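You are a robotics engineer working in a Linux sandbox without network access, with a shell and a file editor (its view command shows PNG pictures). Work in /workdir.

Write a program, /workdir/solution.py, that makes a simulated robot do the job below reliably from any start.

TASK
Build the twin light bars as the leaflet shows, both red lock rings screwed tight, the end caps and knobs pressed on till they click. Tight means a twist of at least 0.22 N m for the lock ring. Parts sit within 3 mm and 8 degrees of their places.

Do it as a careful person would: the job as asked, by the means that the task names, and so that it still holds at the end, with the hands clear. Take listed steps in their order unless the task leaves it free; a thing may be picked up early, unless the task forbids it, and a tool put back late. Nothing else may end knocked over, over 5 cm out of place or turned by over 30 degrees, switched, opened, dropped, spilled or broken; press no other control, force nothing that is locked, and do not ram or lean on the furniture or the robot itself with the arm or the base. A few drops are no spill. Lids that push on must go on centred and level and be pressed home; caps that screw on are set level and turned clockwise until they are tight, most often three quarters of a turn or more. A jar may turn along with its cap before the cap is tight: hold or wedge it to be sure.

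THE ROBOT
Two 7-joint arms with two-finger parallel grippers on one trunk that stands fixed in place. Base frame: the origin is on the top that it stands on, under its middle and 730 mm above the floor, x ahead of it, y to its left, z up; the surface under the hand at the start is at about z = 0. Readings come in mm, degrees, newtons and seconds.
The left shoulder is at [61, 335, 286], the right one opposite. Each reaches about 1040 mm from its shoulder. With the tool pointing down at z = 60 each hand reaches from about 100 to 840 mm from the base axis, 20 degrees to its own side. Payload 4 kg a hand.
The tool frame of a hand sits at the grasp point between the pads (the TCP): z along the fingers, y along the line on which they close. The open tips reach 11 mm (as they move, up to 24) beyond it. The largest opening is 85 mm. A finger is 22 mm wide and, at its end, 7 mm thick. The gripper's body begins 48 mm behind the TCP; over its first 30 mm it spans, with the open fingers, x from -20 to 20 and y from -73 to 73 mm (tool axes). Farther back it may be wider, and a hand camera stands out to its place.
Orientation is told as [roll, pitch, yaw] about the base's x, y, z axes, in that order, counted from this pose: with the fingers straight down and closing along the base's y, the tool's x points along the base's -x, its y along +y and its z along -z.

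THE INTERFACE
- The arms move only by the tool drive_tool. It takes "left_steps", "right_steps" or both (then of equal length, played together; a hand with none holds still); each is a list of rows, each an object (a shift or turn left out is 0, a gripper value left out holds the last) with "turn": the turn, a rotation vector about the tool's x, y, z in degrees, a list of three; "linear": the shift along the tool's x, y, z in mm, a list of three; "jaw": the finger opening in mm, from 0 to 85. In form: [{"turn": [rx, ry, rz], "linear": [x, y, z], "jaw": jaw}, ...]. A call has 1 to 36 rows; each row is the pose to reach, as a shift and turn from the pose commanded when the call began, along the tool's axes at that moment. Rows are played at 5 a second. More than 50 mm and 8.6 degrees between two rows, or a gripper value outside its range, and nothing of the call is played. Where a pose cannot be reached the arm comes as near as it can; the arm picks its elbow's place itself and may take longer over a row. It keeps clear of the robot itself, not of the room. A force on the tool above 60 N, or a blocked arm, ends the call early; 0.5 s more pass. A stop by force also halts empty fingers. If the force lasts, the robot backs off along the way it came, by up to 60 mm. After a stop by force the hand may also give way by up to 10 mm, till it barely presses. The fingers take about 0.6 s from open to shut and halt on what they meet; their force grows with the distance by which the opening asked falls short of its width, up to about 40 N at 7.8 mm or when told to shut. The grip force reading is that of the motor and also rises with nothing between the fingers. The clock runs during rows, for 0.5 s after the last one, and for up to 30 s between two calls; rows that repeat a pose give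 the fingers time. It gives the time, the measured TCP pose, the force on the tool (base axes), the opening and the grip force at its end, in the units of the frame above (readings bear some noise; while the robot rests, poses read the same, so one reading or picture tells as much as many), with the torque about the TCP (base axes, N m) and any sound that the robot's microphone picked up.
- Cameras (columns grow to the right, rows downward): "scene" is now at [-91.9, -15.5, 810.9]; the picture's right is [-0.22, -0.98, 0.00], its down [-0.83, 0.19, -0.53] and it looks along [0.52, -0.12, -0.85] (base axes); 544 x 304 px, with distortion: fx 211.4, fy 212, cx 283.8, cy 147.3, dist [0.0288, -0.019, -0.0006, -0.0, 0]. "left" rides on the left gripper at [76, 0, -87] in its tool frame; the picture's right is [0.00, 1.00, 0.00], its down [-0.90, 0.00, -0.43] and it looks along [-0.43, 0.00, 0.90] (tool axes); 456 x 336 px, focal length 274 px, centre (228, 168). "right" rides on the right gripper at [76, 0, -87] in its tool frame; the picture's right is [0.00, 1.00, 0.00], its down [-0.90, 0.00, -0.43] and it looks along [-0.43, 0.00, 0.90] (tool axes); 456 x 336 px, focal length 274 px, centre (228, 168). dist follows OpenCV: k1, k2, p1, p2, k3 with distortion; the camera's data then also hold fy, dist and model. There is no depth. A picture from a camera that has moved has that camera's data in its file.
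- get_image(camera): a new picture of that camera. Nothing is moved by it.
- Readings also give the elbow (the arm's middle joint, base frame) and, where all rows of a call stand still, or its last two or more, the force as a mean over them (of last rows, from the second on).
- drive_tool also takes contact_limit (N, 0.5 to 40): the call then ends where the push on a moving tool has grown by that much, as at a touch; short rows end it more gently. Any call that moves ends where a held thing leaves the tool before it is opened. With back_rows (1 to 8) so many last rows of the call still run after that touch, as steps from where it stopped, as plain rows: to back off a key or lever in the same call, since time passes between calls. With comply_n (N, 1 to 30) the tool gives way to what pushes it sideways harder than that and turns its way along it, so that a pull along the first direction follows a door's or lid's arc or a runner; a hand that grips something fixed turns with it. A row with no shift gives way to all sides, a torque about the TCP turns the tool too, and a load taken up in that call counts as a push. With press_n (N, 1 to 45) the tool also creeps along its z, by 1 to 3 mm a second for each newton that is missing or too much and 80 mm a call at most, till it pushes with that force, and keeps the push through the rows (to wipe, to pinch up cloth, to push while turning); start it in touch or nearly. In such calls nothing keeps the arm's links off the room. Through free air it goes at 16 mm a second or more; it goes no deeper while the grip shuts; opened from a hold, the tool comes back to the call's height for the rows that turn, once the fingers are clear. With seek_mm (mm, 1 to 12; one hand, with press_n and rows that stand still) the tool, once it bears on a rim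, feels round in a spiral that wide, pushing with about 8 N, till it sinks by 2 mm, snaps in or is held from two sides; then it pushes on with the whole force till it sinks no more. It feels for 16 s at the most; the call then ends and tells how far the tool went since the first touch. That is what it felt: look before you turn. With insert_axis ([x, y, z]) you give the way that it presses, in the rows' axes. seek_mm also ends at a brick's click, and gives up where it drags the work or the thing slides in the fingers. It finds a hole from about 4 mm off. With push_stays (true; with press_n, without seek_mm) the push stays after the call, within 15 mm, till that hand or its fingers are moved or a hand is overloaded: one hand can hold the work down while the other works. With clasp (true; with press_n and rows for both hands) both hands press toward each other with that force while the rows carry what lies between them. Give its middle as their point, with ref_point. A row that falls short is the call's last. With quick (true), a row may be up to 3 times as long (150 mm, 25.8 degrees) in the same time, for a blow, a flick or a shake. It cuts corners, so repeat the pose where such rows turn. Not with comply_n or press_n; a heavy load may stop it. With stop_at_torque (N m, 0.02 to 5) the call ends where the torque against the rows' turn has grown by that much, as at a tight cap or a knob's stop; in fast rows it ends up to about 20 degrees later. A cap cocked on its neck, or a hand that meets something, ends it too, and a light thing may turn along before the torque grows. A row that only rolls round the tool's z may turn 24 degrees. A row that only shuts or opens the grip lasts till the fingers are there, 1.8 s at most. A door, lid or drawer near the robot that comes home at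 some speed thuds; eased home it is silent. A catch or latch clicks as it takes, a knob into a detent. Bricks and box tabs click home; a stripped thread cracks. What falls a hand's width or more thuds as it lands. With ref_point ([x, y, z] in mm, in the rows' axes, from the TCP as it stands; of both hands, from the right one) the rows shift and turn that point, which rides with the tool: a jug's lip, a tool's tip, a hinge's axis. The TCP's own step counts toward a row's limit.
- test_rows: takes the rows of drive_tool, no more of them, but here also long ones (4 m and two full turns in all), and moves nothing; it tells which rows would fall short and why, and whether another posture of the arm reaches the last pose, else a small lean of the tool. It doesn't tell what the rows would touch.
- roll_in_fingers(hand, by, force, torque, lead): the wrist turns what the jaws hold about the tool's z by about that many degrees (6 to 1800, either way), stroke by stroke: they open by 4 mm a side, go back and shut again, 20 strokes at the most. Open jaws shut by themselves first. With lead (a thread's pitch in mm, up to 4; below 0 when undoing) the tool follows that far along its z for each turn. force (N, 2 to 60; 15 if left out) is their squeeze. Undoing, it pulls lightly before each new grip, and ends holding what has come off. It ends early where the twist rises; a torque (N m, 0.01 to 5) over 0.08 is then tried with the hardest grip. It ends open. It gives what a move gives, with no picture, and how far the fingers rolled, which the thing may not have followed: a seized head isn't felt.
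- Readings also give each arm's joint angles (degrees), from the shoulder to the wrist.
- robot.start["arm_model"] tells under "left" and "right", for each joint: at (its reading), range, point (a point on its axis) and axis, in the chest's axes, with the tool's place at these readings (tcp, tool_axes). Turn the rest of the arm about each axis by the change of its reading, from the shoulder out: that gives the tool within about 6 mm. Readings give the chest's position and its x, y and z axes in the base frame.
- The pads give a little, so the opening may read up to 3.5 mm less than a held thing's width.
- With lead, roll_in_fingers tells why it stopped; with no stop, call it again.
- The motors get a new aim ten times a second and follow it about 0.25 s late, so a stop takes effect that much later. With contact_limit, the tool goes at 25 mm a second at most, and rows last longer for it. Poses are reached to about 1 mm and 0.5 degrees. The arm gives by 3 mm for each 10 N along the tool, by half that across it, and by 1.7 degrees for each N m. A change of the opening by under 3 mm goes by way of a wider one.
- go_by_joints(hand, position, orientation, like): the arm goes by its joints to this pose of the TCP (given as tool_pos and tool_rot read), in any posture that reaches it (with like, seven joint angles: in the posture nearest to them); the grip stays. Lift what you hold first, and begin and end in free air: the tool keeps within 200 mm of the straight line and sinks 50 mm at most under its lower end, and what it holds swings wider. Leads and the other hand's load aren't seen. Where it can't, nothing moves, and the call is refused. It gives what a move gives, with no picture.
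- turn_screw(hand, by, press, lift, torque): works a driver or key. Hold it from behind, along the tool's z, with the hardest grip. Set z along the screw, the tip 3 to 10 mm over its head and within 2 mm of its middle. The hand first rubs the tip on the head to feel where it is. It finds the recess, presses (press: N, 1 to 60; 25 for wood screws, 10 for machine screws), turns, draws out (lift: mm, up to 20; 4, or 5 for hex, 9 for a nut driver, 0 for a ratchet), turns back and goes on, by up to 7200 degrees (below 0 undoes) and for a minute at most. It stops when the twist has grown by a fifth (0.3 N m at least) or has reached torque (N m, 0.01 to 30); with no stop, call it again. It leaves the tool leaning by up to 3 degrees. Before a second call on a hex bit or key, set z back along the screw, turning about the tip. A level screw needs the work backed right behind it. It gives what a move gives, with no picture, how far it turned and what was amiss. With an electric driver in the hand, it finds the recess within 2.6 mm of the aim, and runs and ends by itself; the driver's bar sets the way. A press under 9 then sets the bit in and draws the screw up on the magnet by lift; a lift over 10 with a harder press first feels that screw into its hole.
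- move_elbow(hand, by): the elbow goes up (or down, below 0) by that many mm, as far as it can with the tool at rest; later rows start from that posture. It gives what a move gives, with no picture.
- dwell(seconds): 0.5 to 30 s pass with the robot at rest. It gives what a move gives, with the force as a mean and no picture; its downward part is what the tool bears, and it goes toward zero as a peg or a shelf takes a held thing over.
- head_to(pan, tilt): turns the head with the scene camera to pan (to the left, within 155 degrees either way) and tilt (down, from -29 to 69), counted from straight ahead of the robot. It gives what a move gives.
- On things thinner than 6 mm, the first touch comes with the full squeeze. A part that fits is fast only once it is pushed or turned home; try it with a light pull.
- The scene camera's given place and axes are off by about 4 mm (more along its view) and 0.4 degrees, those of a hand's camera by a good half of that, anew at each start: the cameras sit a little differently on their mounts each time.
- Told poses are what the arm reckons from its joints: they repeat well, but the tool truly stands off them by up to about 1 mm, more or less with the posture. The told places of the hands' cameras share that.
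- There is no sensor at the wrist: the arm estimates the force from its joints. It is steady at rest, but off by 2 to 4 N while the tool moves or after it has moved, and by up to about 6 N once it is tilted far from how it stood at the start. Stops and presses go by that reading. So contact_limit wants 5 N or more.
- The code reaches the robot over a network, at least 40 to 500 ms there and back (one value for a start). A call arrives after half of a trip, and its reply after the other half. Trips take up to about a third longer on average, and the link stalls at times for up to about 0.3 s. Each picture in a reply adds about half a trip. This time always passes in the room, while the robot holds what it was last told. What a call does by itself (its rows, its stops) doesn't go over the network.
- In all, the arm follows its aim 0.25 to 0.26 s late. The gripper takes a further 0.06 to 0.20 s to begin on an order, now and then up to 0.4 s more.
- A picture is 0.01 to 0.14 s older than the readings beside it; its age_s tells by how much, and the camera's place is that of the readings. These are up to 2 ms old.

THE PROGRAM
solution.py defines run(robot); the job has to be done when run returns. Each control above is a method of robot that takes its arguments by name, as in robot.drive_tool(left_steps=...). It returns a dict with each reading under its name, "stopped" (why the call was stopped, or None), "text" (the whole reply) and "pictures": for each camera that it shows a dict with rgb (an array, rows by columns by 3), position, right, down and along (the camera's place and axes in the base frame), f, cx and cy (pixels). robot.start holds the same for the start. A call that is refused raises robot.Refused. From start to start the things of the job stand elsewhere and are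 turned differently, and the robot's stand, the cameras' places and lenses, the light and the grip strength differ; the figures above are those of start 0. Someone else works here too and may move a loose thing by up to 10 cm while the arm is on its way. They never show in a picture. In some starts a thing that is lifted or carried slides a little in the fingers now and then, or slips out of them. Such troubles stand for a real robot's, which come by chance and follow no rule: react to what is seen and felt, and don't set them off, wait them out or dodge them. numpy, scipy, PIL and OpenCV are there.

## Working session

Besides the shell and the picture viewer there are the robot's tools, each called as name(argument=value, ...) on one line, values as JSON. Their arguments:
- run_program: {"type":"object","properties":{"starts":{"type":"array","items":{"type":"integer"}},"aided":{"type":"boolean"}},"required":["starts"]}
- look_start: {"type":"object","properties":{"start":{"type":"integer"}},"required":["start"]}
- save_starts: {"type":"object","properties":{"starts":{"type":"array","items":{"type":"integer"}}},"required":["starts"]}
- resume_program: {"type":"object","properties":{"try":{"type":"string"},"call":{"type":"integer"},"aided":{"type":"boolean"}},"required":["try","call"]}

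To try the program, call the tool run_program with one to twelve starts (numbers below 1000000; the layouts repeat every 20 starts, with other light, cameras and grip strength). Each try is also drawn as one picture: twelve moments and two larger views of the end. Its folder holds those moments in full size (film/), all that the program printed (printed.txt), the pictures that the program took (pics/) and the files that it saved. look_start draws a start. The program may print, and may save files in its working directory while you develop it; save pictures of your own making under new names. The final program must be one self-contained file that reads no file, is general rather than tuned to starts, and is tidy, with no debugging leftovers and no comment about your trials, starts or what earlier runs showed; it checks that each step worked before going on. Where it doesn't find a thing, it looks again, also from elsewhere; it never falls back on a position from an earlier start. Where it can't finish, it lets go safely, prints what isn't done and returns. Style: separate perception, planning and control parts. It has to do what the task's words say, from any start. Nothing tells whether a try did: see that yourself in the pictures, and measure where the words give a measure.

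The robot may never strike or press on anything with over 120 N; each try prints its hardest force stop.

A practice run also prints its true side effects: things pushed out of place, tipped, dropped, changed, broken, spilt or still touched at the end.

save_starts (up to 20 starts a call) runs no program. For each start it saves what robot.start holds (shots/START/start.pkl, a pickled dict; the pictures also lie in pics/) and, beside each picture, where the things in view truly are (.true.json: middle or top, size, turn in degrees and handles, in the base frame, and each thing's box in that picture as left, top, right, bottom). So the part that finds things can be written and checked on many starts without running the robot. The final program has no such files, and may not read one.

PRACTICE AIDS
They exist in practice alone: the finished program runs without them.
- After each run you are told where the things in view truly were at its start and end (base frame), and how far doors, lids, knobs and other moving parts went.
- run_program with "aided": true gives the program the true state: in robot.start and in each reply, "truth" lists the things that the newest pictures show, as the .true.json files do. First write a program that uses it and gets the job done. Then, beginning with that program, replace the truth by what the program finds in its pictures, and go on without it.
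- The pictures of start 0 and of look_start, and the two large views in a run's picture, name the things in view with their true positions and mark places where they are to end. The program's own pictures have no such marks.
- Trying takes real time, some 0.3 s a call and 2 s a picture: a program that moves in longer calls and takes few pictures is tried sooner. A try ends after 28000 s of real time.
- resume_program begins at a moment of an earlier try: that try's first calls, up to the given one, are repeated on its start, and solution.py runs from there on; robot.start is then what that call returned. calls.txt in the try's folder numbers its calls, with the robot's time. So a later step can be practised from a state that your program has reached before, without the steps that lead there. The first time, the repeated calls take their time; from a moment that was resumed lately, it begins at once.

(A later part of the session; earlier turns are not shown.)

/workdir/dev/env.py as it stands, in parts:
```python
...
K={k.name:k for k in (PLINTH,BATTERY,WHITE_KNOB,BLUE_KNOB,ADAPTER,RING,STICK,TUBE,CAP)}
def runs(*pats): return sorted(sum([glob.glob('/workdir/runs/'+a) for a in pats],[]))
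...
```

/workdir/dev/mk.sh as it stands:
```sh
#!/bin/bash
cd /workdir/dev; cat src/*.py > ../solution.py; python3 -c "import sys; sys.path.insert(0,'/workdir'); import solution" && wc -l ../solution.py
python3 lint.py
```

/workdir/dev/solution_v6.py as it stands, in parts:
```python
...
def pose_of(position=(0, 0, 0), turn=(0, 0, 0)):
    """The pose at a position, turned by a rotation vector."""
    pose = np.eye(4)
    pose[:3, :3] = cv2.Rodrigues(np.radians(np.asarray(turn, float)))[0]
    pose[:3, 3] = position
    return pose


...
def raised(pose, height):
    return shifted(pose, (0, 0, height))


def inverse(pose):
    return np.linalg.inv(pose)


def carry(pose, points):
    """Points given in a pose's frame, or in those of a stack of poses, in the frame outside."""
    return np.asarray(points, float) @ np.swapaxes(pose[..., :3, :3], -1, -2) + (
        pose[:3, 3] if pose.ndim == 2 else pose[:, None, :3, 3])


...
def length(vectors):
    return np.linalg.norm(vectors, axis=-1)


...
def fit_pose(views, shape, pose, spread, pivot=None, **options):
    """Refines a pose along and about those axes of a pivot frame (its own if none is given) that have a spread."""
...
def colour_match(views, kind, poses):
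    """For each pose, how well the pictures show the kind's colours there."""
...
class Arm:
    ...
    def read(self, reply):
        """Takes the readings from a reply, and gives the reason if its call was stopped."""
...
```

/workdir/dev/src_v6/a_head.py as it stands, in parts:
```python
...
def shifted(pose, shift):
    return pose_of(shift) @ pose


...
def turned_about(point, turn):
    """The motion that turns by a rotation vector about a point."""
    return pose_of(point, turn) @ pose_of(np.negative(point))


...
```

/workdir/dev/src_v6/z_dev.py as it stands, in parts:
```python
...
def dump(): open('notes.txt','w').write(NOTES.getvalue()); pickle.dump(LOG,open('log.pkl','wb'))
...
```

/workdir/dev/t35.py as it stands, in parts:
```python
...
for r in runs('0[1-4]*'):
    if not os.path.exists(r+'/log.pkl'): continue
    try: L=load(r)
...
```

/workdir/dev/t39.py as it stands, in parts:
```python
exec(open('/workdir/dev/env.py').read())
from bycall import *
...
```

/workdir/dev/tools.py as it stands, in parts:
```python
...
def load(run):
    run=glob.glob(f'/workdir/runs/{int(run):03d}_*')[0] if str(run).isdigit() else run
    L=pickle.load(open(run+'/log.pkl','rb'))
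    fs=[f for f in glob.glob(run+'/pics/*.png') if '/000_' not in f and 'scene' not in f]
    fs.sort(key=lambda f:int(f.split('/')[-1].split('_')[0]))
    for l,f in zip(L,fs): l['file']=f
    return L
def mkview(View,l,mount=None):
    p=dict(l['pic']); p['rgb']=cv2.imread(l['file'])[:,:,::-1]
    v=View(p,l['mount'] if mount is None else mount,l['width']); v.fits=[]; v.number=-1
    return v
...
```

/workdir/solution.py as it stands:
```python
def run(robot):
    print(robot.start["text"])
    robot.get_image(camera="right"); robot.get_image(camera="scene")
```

View /tmp/s.png

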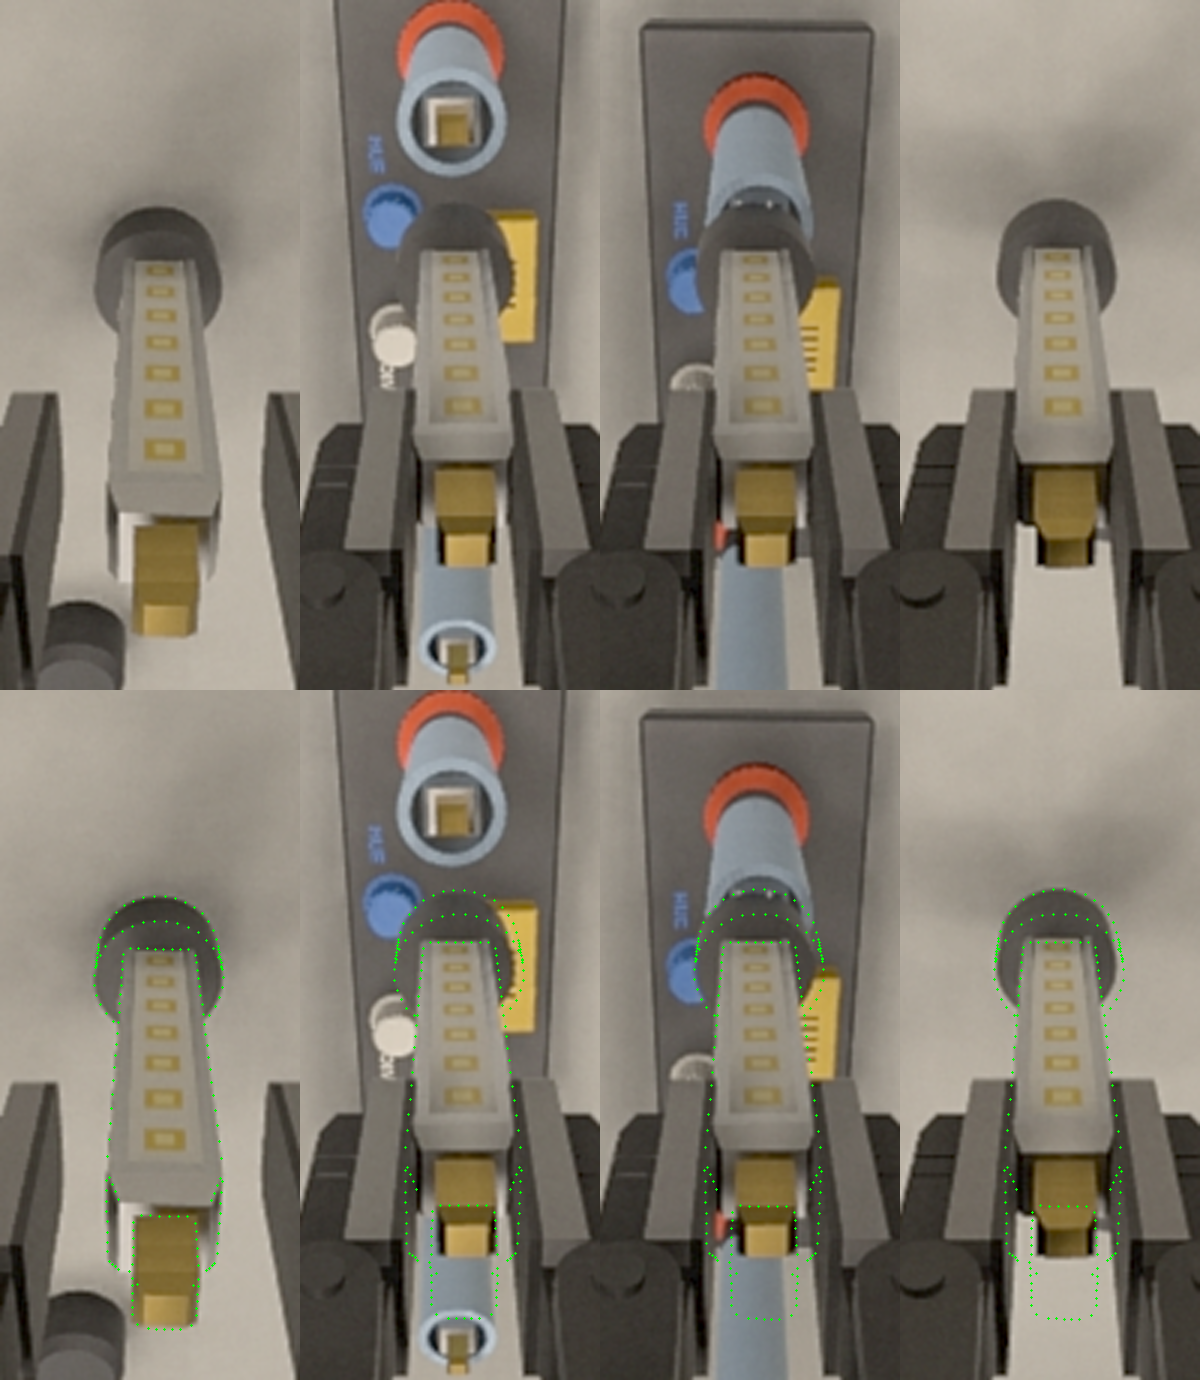

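resume_program(try="047_start701", call=434)

```text
start 701: the program ran to its end; ended at 1034 s after 2 calls; force stops 0; side effects: bars stick b1 is still touched; picture: runs/049_start701/film.png
truly, at the start (base frame, mm): light bar plinth middle [307.0, 20.0, 24.0], turned -90.0 degrees; foot adapter middle [434.0, -96.0, 13.0], turned -97.0 degrees; light stick middle [584.0, 256.0, 54.0], turned 5.0 degrees; diffuser tube middle [204.0, 135.0, 39.0], turned -161.0 degrees; light stick middle [355.0, 198.0, 54.0], turned 141.0 degrees; diffuser tube middle [183.0, 228.0, 39.0], turned -139.0 degrees; foot adapter middle [102.0, -185.0, 13.0], turned 149.0 degrees; light stick middle [431.0, 26.0, 54.0], turned -43.0 degrees; diffuser tube middle [405.0, 134.0, 39.0], turned -26.0 degrees; light stick middle [350.0, -274.0, 54.0], turned 157.0 degrees; diffuser tube middle [159.0, -29.0, 39.0], turned 39.0 degrees; battery pack middle [122.0, 37.0, 15.0], turned 162.0 degrees; lock ring middle [464.0, 211.0, 8.0], turned -29.0 degrees; end cap middle [337.0, 291.0, 10.0], turned 15.0 degrees; blue knob middle [455.0, -34.0, 8.0], turned -70.0 degrees; lock ring middle [414.0, -191.0, 8.0], turned -13.0 degrees
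truly, at the end (base frame, mm): light bar plinth middle [306.0, 19.0, 24.0], turned -90.0 degrees; foot adapter middle [307.0, 114.0, 53.0], turned -89.0 degrees; light stick middle [584.0, 256.0, 54.0], turned 5.0 degrees; diffuser tube middle [300.0, 41.0, 56.0], turned -175.0 degrees; light stick middle [301.0, 43.0, 54.0], turned -180.0 degrees; diffuser tube middle [183.0, 228.0, 39.0], turned -139.0 degrees; foot adapter middle [306.0, -76.0, 53.0], turned 90.0 degrees; light stick middle [306.0, -76.0, 108.0], turned 0.0 degrees; diffuser tube middle [405.0, 134.0, 39.0], turned -26.0 degrees; light stick middle [336.0, -195.0, 73.0], turned -150.0 degrees; diffuser tube middle [306.0, -76.0, 109.0], turned 48.0 degrees; battery pack middle [323.0, 20.0, 27.0], turned 90.0 degrees; lock ring middle [307.0, 114.0, 39.0], turned -100.0 degrees; end cap middle [337.0, 291.0, 10.0], turned 15.0 degrees; blue knob middle [282.0, 47.0, 37.0], turned -60.0 degrees; lock ring middle [306.0, -76.0, 39.0], turned 4.0 degrees
clock: 1033.5
left_tool_pos: [382.2, 469.6, 368.6]
left_tool_rot: [0.2, 0.0, 119.8]
left_ft_force: [-1.8, 0.0, -1.2]
left_moment: [0.05, -0.32, 0.03]
left_width: 35.9
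left_grasp_force: 0.0
left_joint angles: [-78.5, 14.9, -70.2, 88.1, 14.0, 87.0, 68.3]
left_elbow: [71.1, 431.9, 693.9]
right_tool_pos: [337.2, -194.0, 124.6]
right_tool_rot: [0.3, -1.0, -150.0]
right_ft_force: [-0.9, 1.5, 1.9]
right_moment: [-0.21, -0.15, 0.45]
right_width: 14.7
right_grasp_force: 38.7
right_joint angles: [-4.7, 22.8, -39.7, 124.9, 22.9, 40.5, -20.7]
right_elbow: [217.9, -349.8, 675.0]
right joints allow a turn about the tool's z of: [270.0, -260.0]
chest position: [-0.1, -0.2, 285.7]
chest axes: [[1.0, 0.0, 0.0], [0.0, 1.0, 0.0], [0.0, 0.0, 1.0]]
head pan, tilt: [6.6, 61.7]
```

```bash
cd /workdir/dev; cp solution_v6.py ../solution.py
cat > t40.py <<'P'
exec(open('/workdir/dev/env.py').read())
import os
out=[]
for r in runs('0[1-4]*'):
    if not os.path.exists(r+'/log.pkl'): continue
    try: L=load(r)
    except Exception as e: continue
    for i,l in enumerate(L):
        if 'file' not in l or not l['fits'] or not l['truth'] or l['tag'] not in('hover','over'): continue
        name,pose=l['fits'][0][:2]
        if name not in K or name=='plinth': continue
        kind=K[name]
        T=sorted((t for t in l['truth'] if t['name']==name),key=lambda t:length(np.subtract(t['centre'],carry(pose,kind.middle))))
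        if T and length(np.subtract(T[0]['centre'],carry(pose,kind.middle)))<30:
            l=dict(l,truth=None); out.append((r.split('/')[-1],i,l,name,pose,T[0]))
print(len(out))
res=[]
S=(0,-18,-12,-6,6,12,18)
for r,i,l,name,pose,t in out:
    v=mkview(View,l); kind=K[name]; held=inverse(v.tool)@pose
    err=(np.subtract(t['centre'],carry(pose,kind.middle)))@v.tool[:3,:3]
    pads=v.tool@pose_of((0,0,15))
    sup=[fit_pose([v],kind.shape,v.tool@raised(held,s),(1,0,0.3,0,0.2,0),pads).support for s in S]
    res.append((r,i,name,l['tag'],err,t.get('tilt',0),sup,colour_match([v],kind,[pose])[0]))
pickle.dump((out,res),open('/tmp/held_all.pkl','wb'))
P
time python3 t40.py; cat > t41.py <<'P'
exec(open('/workdir/dev/env.py').read())
out,res=pickle.load(open('/tmp/held_all.pkl','rb'))
for name in K:
    R=[x for x in res if x[2]==name]
    if not R: continue
    good=[x for x in R if length(x[4])<2.6 and x[5]<4]
    s=np.array([x[6] for x in good])
    print(name,len(good),'thr %.2f'%(0.75*K[name].clarity),'support pct',np.percentile(s[:,0],(0,1,5,50)),'margin',np.percentile(s[:,0]-s[:,1:].max(1),(0,1,5,50)))
    for x in R:
        if not(length(x[4])<2.6 and x[5]<4): print('     ',x[0],x[1],x[3],np.round(x[4],1),x[5],np.array(x[6]),round(x[7],2))
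P
python3 t41.py | cut -c1-170 | head -90
```

```text
1976
battery pack 153 thr 0.41 support pct [0.5  0.51 0.59 0.87] margin [0.07 0.1  0.22 0.5 ]
      023_start14 111 hover [-1.5  0.2  4.6] 2 [0.41 0.32 0.15 0.2  0.35 0.16 0.15] 0.95
      038_start1031 54 hover [0.5 0.5 3.2] 1 [0.49 0.25 0.29 0.3  0.45 0.24 0.24] 0.89
      038_start1031 55 over [-0.3 -0.2  3.3] 0 [0.5  0.17 0.23 0.37 0.41 0.35 0.22] 0.79
      038_start1031 56 hover [ 0.1 -0.3  3.3] 0 [0.49 0.24 0.3  0.31 0.43 0.22 0.23] 0.91
      038_start1031 58 hover [ 0.9 -0.4  2.5] 0 [0.52 0.23 0.24 0.32 0.42 0.21 0.25] 0.91
      039_start1019 108 hover [ 0.7 -0.5  3. ] 0 [0.4  0.25 0.48 0.35 0.45 0.25 0.23] 0.72
      045_start509 60 over [ 0.7 -0.2  5. ] 0 [0.26 0.14 0.23 0.29 0.64 0.35 0.29] 0.7
white knob 6 thr 0.36 support pct [0.57 0.57 0.59 0.77] margin [0.25 0.25 0.27 0.46]
blue knob 157 thr 0.43 support pct [0.52 0.55 0.64 0.88] margin [0.04 0.09 0.28 0.49]
      015_start9 58 over [ 1.5  0.1 -2.4] 3 [0.74 0.4  0.15 0.02 0.38 0.13 0.29] 0.25
      021_start17 121 over [-4.9  0.6  4.6] 0 [0.87 0.27 0.13 0.02 0.01 0.1  0.24] 0.94
      021_start17 122 over [-4.3  1.2  4.6] 11 [0.79 0.3  0.06 0.08 0.33 0.28 0.29] 0.95
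      021_start17 123 hover [-4.8  0.7  5. ] 11 [0.86 0.33 0.07 0.17 0.14 0.15 0.08] 0.95
      021_start17 124 over [-4.6  0.5  4.3] 12 [0.78 0.33 0.08 0.06 0.25 0.34 0.3 ] 0.94
      021_start17 125 hover [-4.1  0.7  4.3] 11 [0.87 0.33 0.05 0.17 0.1  0.17 0.12] 0.95
      021_start17 126 over [-4.7  0.2  4.4] 11 [0.8  0.31 0.1  0.1  0.31 0.32 0.3 ] 0.94
      021_start17 127 hover [-3.9  0.6  4.4] 11 [0.87 0.33 0.02 0.23 0.1  0.16 0.09] 0.95
      021_start17 128 over [-3.9  0.6  5.1] 11 [0.82 0.3  0.1  0.12 0.29 0.36 0.29] 0.93
      021_start17 129 hover [-4.2  0.5  4.4] 11 [0.89 0.33 0.07 0.23 0.13 0.14 0.09] 0.93
      021_start17 130 over [-4.2  0.2  4.3] 11 [0.79 0.3  0.06 0.13 0.28 0.36 0.29] 0.91
      021_start17 131 hover [-4.5  0.9  4.4] 11 [0.88 0.31 0.02 0.23 0.16 0.17 0.13] 0.95
      021_start17 132 over [-4.8  0.4  4.1] 11 [0.81 0.3  0.08 0.08 0.32 0.36 0.28] 0.95
      021_start17 158 over [-2.3  0.5  1.9] 1 [0.87 0.34 0.21 0.27 0.05 0.07 0.28] 0.52
      022_start5 120 over [-1.3  0.8  2.2] 1 [0.73 0.23 0.25 0.07 0.07 0.04 0.29] 0.95
      022_start5 121 over [-2.4  0.7  2. ] 7 [0.59 0.25 0.2  0.05 0.17 0.07 0.07] 0.93
      022_start5 122 hover [-2.   0.5  1.3] 8 [0.78 0.1  0.06 0.   0.1  0.13 0.21] 0.91
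      022_start5 123 over [-0.9 -0.1 -0.4] 7 [0.75 0.23 0.16 0.06 0.08 0.04 0.07] 0.94
      023_start8 127 hover [-8.4  0.4  1.9] 0 [0.27 0.46 0.44 0.26 0.22 0.22 0.24] 0.67
      025_start107 65 over [ 1.6 -0.5 -2. ] 0 [0.78 0.39 0.15 0.09 0.06 0.12 0.27] 0.39
      027_start116 105 hover [ 2.8 -0.7 -1.4] 1 [0.79 0.37 0.1  0.01 0.46 0.01 0.07] 0.4
      027_start117 84 over [ 2.5 -0.7 -2.1] 0 [0.49 0.37 0.1  0.07 0.43 0.06 0.3 ] 0.56
foot adapter 265 thr 0.30 support pct [0.37 0.4  0.49 0.66] margin [0.08 0.13 0.18 0.36]
      017_start1 85 hover [-2.3 -0.3 16.4] 0 [0.39 0.21 0.16 0.29 0.25 0.56 0.63] 0.17
      023_start11 95 hover [ 4.5 -0.3 -4.3] 4 [0.51 0.15 0.19 0.27 0.43 0.28 0.09] 0.38
      023_start11 96 over [ 4.4  0.1 -4.4] 4 [0.44 0.15 0.19 0.26 0.38 0.24 0.21] 0.36
      023_start11 97 hover [ 4.4 -0.2 -5.1] 4 [0.5  0.15 0.18 0.26 0.39 0.24 0.06] 0.35
      023_start11 98 over [ 5.   0.2 -4.2] 4 [0.43 0.16 0.2  0.26 0.33 0.23 0.21] 0.36
      023_start11 99 hover [ 4.1  0.3 -4.9] 4 [0.51 0.14 0.2  0.26 0.41 0.26 0.14] 0.33
      023_start11 100 over [ 4.2  0.1 -4.2] 4 [0.49 0.14 0.19 0.26 0.3  0.23 0.2 ] 0.31
      023_start11 101 hover [ 2.3  0.3 -5. ] 4 [0.53 0.2  0.15 0.37 0.29 0.11 0.09] 0.19
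      023_start11 102 over [ 2.4 -0.2 -4.8] 4 [0.48 0.2  0.16 0.27 0.29 0.21 0.26] 0.19
      027_start116 240 hover [4.2 0.6 6.5] 2 [0.27 0.14 0.2  0.22 0.22 0.46 0.5 ] 0.47
      045_start1016 80 hover [-2.   1.2  1.7] 0 [0.7  0.39 0.35 0.45 0.39 0.23 0.11] 0.67
      045_start1016 81 over [-2.3  1.2  1. ] 0 [0.77 0.28 0.38 0.34 0.39 0.23 0.08] 0.69
lock ring 251 thr 0.36 support pct [0.62 0.66 0.72 0.83] margin [0.28 0.3  0.34 0.45]
      022_start13 138 hover [ 0.6  1.1 -1. ] 4 [0.85 0.25 0.23 0.15 0.18 0.14 0.23] 0.64
light stick 480 thr 0.27 support pct [0.46 0.48 0.54 0.66] margin [0.   0.04 0.07 0.17]
      017_start14 94 hover [ 1.5  0.9 17.1] 2 [0.18 0.16 0.17 0.16 0.18 0.2  0.31] 0.06
      021_start0 311 hover [ 1.7  0.3 10.2] 1 [0.29 0.19 0.18 0.2  0.3  0.34 0.31] 0.17
      021_start0 312 over [1.7 0.7 9.7] 1 [0.26 0.22 0.21 0.18 0.26 0.37 0.33] 0.06
      021_start0 313 hover [-1.3  0.5  9. ] 3 [0.39 0.16 0.23 0.27 0.46 0.38 0.35] 0.07
      021_start0 314 over [-1.3 -0.1  9.1] 3 [0.34 0.19 0.19 0.26 0.42 0.39 0.34] 0.33
      021_start0 315 hover [-0.3  0.   1. ] 6 [0.62 0.24 0.36 0.44 0.5  0.33 0.3 ] 0.66
      021_start0 320 hover [-0.6  0.   3.9] 0 [0.56 0.26 0.32 0.36 0.56 0.31 0.35] 0.46
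      021_start0 321 over [-0.9  0.3  3.4] 0 [0.61 0.34 0.31 0.37 0.64 0.42 0.41] 0.56
      023_start10 141 hover [-6.   0.9 -2.3] 6 [0.22 0.14 0.18 0.28 0.17 0.15 0.14] 0.57
      023_start10 183 hover [-2.4 -0.5  3.6] 0 [0.5  0.25 0.29 0.34 0.58 0.36 0.39] 0.7
      023_start10 184 over [-2.5 -0.8  3.7] 0 [0.52 0.33 0.41 0.42 0.55 0.4  0.36] 0.69
      023_start19 193 over [-0.9 -1.   2.3] 0 [0.59 0.24 0.33 0.4  0.52 0.35 0.35] 0.82
      027_start111 152 hover [0.7 0.1 4.2] 0 [0.56 0.17 0.25 0.32 0.74 0.33 0.39] 0.78
diffuser tube 463 thr 0.34 support pct [0.45 0.5  0.6  0.74] margin [0.14 0.19 0.24 0.37]
      021_start4 427 hover [0.6 0.2 0.1] 180 [0.78 0.19 0.22 0.32 0.43 0.27 0.28] 0.89
      021_start4 428 over [ 0.3  0.1 -0.5] 180 [0.72 0.19 0.22 0.3  0.39 0.3  0.25] 0.89
      021_start6 197 hover [-0.4  0.   0.1] 179 [0.86 0.22 0.26 0.37 0.4  0.27 0.27] 0.89
      021_start6 198 over [-0.3 -0.  -0.4] 180 [0.83 0.21 0.23 0.33 0.4  0.27 0.29] 0.92
      022_start12 228 hover [0.6 0.6 0.1] 180 [0.63 0.11 0.13 0.27 0.38 0.21 0.19] 0.88
      022_start12 229 over [ 0.4  0.1 -0.3] 180 [0.65 0.14 0.15 0.25 0.34 0.26 0.2 ] 0.89
      022_start13 190 hover [-1.7  0.  -0.4] 179 [0.78 0.2  0.22 0.3  0.47 0.31 0.27] 0.89
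      022_start13 191 over [-1.1  0.3 -0.3] 180 [0.75 0.22 0.22 0.29 0.41 0.3  0.29] 0.88
      023_start18 146 hover [-6.3 -0.3 -2.7] 4 [0.06 0.08 0.22 0.45 0.07 0.08 0.11] 0.75
      027_start111 189 hover [ 5.2  1.2 -1.7] 5 [0.37 0.03 0.02 0.11 0.11 0.25 0.26] 0.9
      027_start111 190 over [ 5.8  1.1 -2.1] 5 [0.4  0.03 0.01 0.11 0.14 0.31 0.26] 0.88
      027_start111 191 hover [ 5.9  0.6 -1.4] 5 [0.39 0.07 0.02 0.11 0.14 0.21 0.23] 0.88
      027_start111 192 over [ 5.3  1.2 -2. ] 5 [0.41 0.04 0.03 0.12 0.12 0.27 0.25] 0.88
      027_start111 193 hover [ 5.6  0.9 -1.8] 5 [0.41 0.02 0.01 0.11 0.14 0.24 0.24] 0.86
      027_start111 194 over [ 5.4  1.1 -1.7] 5 [0.43 0.04 0.01 0.12 0.13 0.28 0.24] 0.89
      027_start111 195 hover [ 5.3  0.7 -1.8] 5 [0.42 0.04 0.01 0.11 0.14 0.24 0.23] 0.87
      027_start111 196 over [ 5.7  0.9 -2.6] 5 [0.44 0.03 0.01 0.13 0.12 0.27 0.23] 0.87
      027_start111 197 hover [ 5.4  0.4 -2.9] 4 [0.43 0.04 0.01 0.11 0.15 0.26 0.26] 0.87
      027_start111 198 over [ 5.4  0.7 -2.6] 5 [0.47 0.03 0.01 0.13 0.12 0.26 0.26] 0.85
      027_start111 199 hover [ 6.2  1.  -2.8] 5 [0.45 0.06 0.01 0.12 0.13 0.23 0.23] 0.91
      027_start111 200 over [ 5.8  0.4 -2.6] 4 [0.45 0.04 0.02 0.12 0.13 0.25 0.22] 0.86
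      040_start1036 197 hover [-1.1 -0.1  0.1] 180 [0.76 0.16 0.16 0.29 0.39 0.2  0.21] 0.89
      040_start1036 198 over [-0.8 -0.1 -0.6] 180 [0.69 0.15 0.15 0.22 0.34 0.23 0.21] 0.88
      045_start1019 145 hover [-0.3  0.4  6.6] 1 [0.3  0.11 0.17 0.17 0.62 0.29 0.14] 0.9
end cap 121 thr 0.41 support pct [0.59 0.63 0.67 0.82] margin [0.16 0.23 0.29 0.4 ]
      022_start3 223 hover [ 1.3  0.  -2.8] 1 [1.   0.14 0.   0.45 0.48 0.01 0.02] 0.45
real	1m37.667s
user	1m31.269s
sys	0m5.556s
```

```bash
cd /workdir/dev; nproc; cat > t42.py <<'P'
exec(open('/workdir/dev/env.py').read())
out,res=pickle.load(open('/tmp/held_all.pkl','rb'))
k=int(sys.argv[1]); rng=np.random.default_rng(k)
A=[(0,0),(0,-6),(0,6),(0,-12),(0,12),(0,18),(5,0),(-5,0),(0,-18)]
R=[]
for (r,i,l,name,pose,t),x in list(zip(out,res))[k::2]:
    good=length(x[4])<2.6 and (x[5]<4 or x[5]>176)
    v=mkview(View,l); kind=K[name]; held=inverse(v.tool)@pose; pads=v.tool@pose_of((0,0,15))
    for j in range(3 if good else 1):
        d=np.zeros(3) if j==0 else np.array([rng.normal()*2.5,0,rng.uniform(-18,8)])
        turn=0 if j==0 else rng.normal()*1.5
        h=shifted(turned_about((0,0,15),(0,turn,0))@held,d)
        F=[fit_pose([v],kind.shape,v.tool@shifted(h,(a,0,b)),(1,0,0.3,0,0.2,0),pads) for a,b in A]
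        C=colour_match([v],kind,[f.pose for f in F])
        e=(inverse(v.tool)@F[0].pose-held)[:3,3] if good else -x[4]
        R.append((r,i,name,j,good,e,np.array([f.support for f in F]),C))
pickle.dump(R,open(f'/tmp/hr{k}.pkl','wb'))
P
export OMP_NUM_THREADS=1; (python3 t42.py 0 & python3 t42.py 1; wait)
```

```text
2
```

```bash
cd /workdir/dev; cat > t43.py <<'P'
exec(open('/workdir/dev/env.py').read())
R=sum((pickle.load(open(f'/tmp/hr{k}.pkl','rb')) for k in (0,1)),[])
R=[x for x in R if int(x[0][:3])>=19]
def rule(idx,p,floor,sthr=0):
    def f(kind,s,c):
        sc=s*c**p
        return s[0]>=max(.75*kind.clarity,floor) and sc[0]>=sc[idx].max() and s[0]*c[0]**.5>=sthr*kind.clarity
    return f
rules={'now':rule([1,2],0,0),'z':rule([1,2,3,4,5],0,0),'zx':rule([1,2,3,4,5,6,7],0,0),'z f.4':rule([1,2,3,4,5],0,.4),'z col':rule([1,2,3,4,5],.5,0),'zx col':rule([1,2,3,4,5,6,7],.5,0),'zx col f.35':rule([1,2,3,4,5,6,7],.5,.35),'zx col s.75':rule([1,2,3,4,5,6,7],.5,.35,.75)}
for name in K:
    G=[x for x in R if x[2]==name and x[3]==0 and x[4]]
    B=[x for x in R if x[2]==name and x[3]>0 and (abs(x[5][2])>4 or abs(x[5][0])>2.5)]
    if not G: continue
    print(name,len(G),len(B),'colour good',np.percentile([x[7][0] for x in G],(0,1,5,50)))
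    for n,f in rules.items():
        acc=[x for x in B if f(K[name],x[6],x[7])]
        print('   %-12s false alarm %d  missed %d  missed>5mm down %d'%(n,sum(not f(K[name],x[6],x[7]) for x in G),len(acc),sum(x[5][2]<-5 for x in acc)))
P
python3 t43.py
```

```text
battery pack 123 185 colour good [0.43 0.45 0.62 0.81]
   now          false alarm 0  missed 7  missed>5mm down 2
   z            false alarm 0  missed 5  missed>5mm down 0
   zx           false alarm 0  missed 5  missed>5mm down 0
   z f.4        false alarm 0  missed 5  missed>5mm down 0
   z col        false alarm 0  missed 5  missed>5mm down 0
   zx col       false alarm 0  missed 5  missed>5mm down 0
   zx col f.35  false alarm 0  missed 5  missed>5mm down 0
   zx col s.75  false alarm 0  missed 1  missed>5mm down 0
white knob 6 11 colour good [0. 0. 0. 0.]
   now          false alarm 0  missed 1  missed>5mm down 1
   z            false alarm 0  missed 1  missed>5mm down 1
   zx           false alarm 0  missed 1  missed>5mm down 1
   z f.4        false alarm 0  missed 1  missed>5mm down 1
   z col        false alarm 4  missed 0  missed>5mm down 0
   zx col       false alarm 4  missed 0  missed>5mm down 0
   zx col f.35  false alarm 4  missed 0  missed>5mm down 0
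   zx col s.75  false alarm 4  missed 0  missed>5mm down 0
blue knob 132 200 colour good [0.33 0.34 0.36 0.61]
   now          false alarm 0  missed 13  missed>5mm down 2
   z            false alarm 0  missed 13  missed>5mm down 2
   zx           false alarm 0  missed 13  missed>5mm down 2
   z f.4        false alarm 0  missed 13  missed>5mm down 2
   z col        false alarm 0  missed 14  missed>5mm down 2
   zx col       false alarm 0  missed 14  missed>5mm down 2
   zx col f.35  false alarm 0  missed 14  missed>5mm down 2
   zx col s.75  false alarm 2  missed 7  missed>5mm down 1
foot adapter 235 369 colour good [0.08 0.14 0.24 0.35]
   now          false alarm 0  missed 46  missed>5mm down 17
   z            false alarm 0  missed 34  missed>5mm down 6
   zx           false alarm 0  missed 30  missed>5mm down 6
   z f.4        false alarm 3  missed 17  missed>5mm down 0
   z col        false alarm 0  missed 35  missed>5mm down 7
   zx col       false alarm 0  missed 31  missed>5mm down 6
   zx col f.35  false alarm 0  missed 28  missed>5mm down 5
   zx col s.75  false alarm 24  missed 10  missed>5mm down 0
lock ring 227 329 colour good [0.68 0.69 0.79 0.9 ]
   now          false alarm 0  missed 15  missed>5mm down 1
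   z            false alarm 0  missed 15  missed>5mm down 1
   zx           false alarm 0  missed 14  missed>5mm down 1
   z f.4        false alarm 0  missed 13  missed>5mm down 0
   z col        false alarm 0  missed 15  missed>5mm down 1
   zx col       false alarm 0  missed 14  missed>5mm down 1
   zx col f.35  false alarm 0  missed 14  missed>5mm down 1
   zx col s.75  false alarm 0  missed 13  missed>5mm down 0
light stick 442 700 colour good [0.23 0.45 0.6  0.75]
   now          false alarm 0  missed 77  missed>5mm down 27
   z            false alarm 0  missed 51  missed>5mm down 8
   zx           false alarm 0  missed 26  missed>5mm down 7
   z f.4        false alarm 0  missed 40  missed>5mm down 6
   z col        false alarm 7  missed 57  missed>5mm down 7
   zx col       false alarm 7  missed 31  missed>5mm down 6
   zx col f.35  false alarm 7  missed 31  missed>5mm down 6
   zx col s.75  false alarm 7  missed 31  missed>5mm down 6
diffuser tube 435 676 colour good [0.63 0.78 0.85 0.89]
   now          false alarm 0  missed 49  missed>5mm down 4
   z            false alarm 0  missed 47  missed>5mm down 3
   zx           false alarm 0  missed 38  missed>5mm down 2
   z f.4        false alarm 0  missed 37  missed>5mm down 2
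   z col        false alarm 0  missed 47  missed>5mm down 3
   zx col       false alarm 0  missed 38  missed>5mm down 2
   zx col f.35  false alarm 0  missed 36  missed>5mm down 1
   zx col s.75  false alarm 0  missed 36  missed>5mm down 1
end cap 115 186 colour good [0.19 0.21 0.25 0.37]
   now          false alarm 0  missed 12  missed>5mm down 0
   z            false alarm 0  missed 12  missed>5mm down 0
   zx           false alarm 0  missed 11  missed>5mm down 0
   z f.4        false alarm 0  missed 12  missed>5mm down 0
   z col        false alarm 0  missed 11  missed>5mm down 0
   zx col       false alarm 0  missed 10  missed>5mm down 0
   zx col f.35  false alarm 0  missed 10  missed>5mm down 0
   zx col s.75  false alarm 13  missed 0  missed>5mm down 0
```

```bash
cd /workdir/dev; cat > t44.py <<'P'
exec(open('/workdir/dev/env.py').read())
out,res=pickle.load(open('/tmp/held_all.pkl','rb'))
def tool(l):
    p=l['pic']; t=np.eye(4); t[:3]=np.transpose([p[k] for k in("right","down","along","position")]); return t@inverse(CAMERA_MOUNT)
E=[]
for a,b in zip(out,out[1:]):
    if a[0]==b[0] and b[1]==a[1]+1 and a[2]['tag']=='hover' and b[2]['tag']=='over' and int(a[0][:3])>=24:
        kind=K[a[3]]; held=inverse(tool(a[2]))@a[4]; z=(tool(b[2])@held)[2,3]-kind.entry-5
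        e=min((z-s.pose[2,3] for s in SEATS if s.kind.height==kind.height),key=abs); E.append(e)
        if abs(e)>1: print(a[0],a[1],a[3],round(e,2))
print(len(E),np.percentile(E,(0,1,50,99,100)))
P
python3 t44.py; cd ../runs; grep -h "tower" 0[2-4]*/notes.txt | awk '{print $NF}' | sort -n | head -12 | tr '\n' ' '; echo; grep -H " short " */notes.txt | grep -v -e "out of reach" -e " test " | cut -c1-230 | tail -8; grep -l "held back" */printed.txt; cat ../dev/mkdrop.sh; ls ../dev/*.py | tr '\n' ' '
```

```text
025_start106 150 diffuser tube -1.03
045_start509 82 battery pack 1.05
558 [-1.03 -0.84 -0.    0.79  1.05]
0.3 0.3 0.34 0.34 0.34 0.35 0.36 0.37 0.37 0.38 0.38 0.39 
023_start8/notes.txt:    154 DROP short push blue knob
023_start8/notes.txt:    287 DROP short push end cap
027_start109/notes.txt:    91 DROP short push blue knob
027_start116/notes.txt:    100 DROP short push white knob
027_start116/notes.txt:    348 DROP short push end cap
027_start117/notes.txt:    86 DROP short push blue knob
027_start118/notes.txt:    147 DROP short push white knob
027_start118/notes.txt:    246 DROP short push end cap
022_start15/printed.txt
031_start411/printed.txt
047_start701/printed.txt
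#!/bin/bash
cd /workdir/dev; ./mk.sh; (echo "SEED=$1; NDROPS=$2"; cat drop_hook.py) >> ../solution.py
../dev/bycall.py ../dev/crop.py ../dev/dims.py ../dev/drop_hook.py ../dev/ed.py ../dev/env.py ../dev/exp1.py ../dev/expo.py ../dev/kit0.py ../dev/lib0.py ../dev/lint.py ../dev/mech.py ../dev/mont.py ../dev/moved.py ../dev/pv.py ../dev/seq.py ../dev/sheet2.py ../dev/sheet3.py ../dev/show.py ../dev/show2.py ../dev/solution_run026.py ../dev/solution_run029.py ../dev/solution_run031.py ../dev/solution_v4.py ../dev/solution_v5.py ../dev/solution_v6.py ../dev/stats.py ../dev/surv.py ../dev/t1.py ../dev/t10.py ../dev/t11.py ../dev/t12.py ../dev/t13.py ../dev/t14.py ../dev/t15.py ../dev/t16.py ../dev/t17.py ../dev/t18.py ../dev/t19.py ../dev/t1arm.py ../dev/t2.py ../dev/t20.py ../dev/t21.py ../dev/t22.py ../dev/t23.py ../dev/t24.py ../dev/t25.py ../dev/t26.py ../dev/t27.py ../dev/t28.py ../dev/t29.py ../dev/t3.py ../dev/t30.py ../dev/t31.py ../dev/t32.py ../dev/t33.py ../dev/t34.py ../dev/t35.py ../dev/t36.py ../dev/t37.py ../dev/t38.py ../dev/t39.py ../dev/t4.py ../dev/t40.py ../dev/t41.py ../dev/t411.py ../dev/t411b.py ../dev/t42.py ../dev/t43.py ../dev/t44.py ../dev/t5.py ../dev/t6.py ../dev/t7.py ../dev/t8.py ../dev/t9.py ../dev/tacross.py ../dev/tgain.py ../dev/tgain2.py ../dev/theld.py ../dev/tlook.py ../dev/tmiss.py ../dev/tools.py ../dev/tplan1.py ../dev/tplan2.py ../dev/tplan3.py ../dev/trank.py ../dev/tsus.py 
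```

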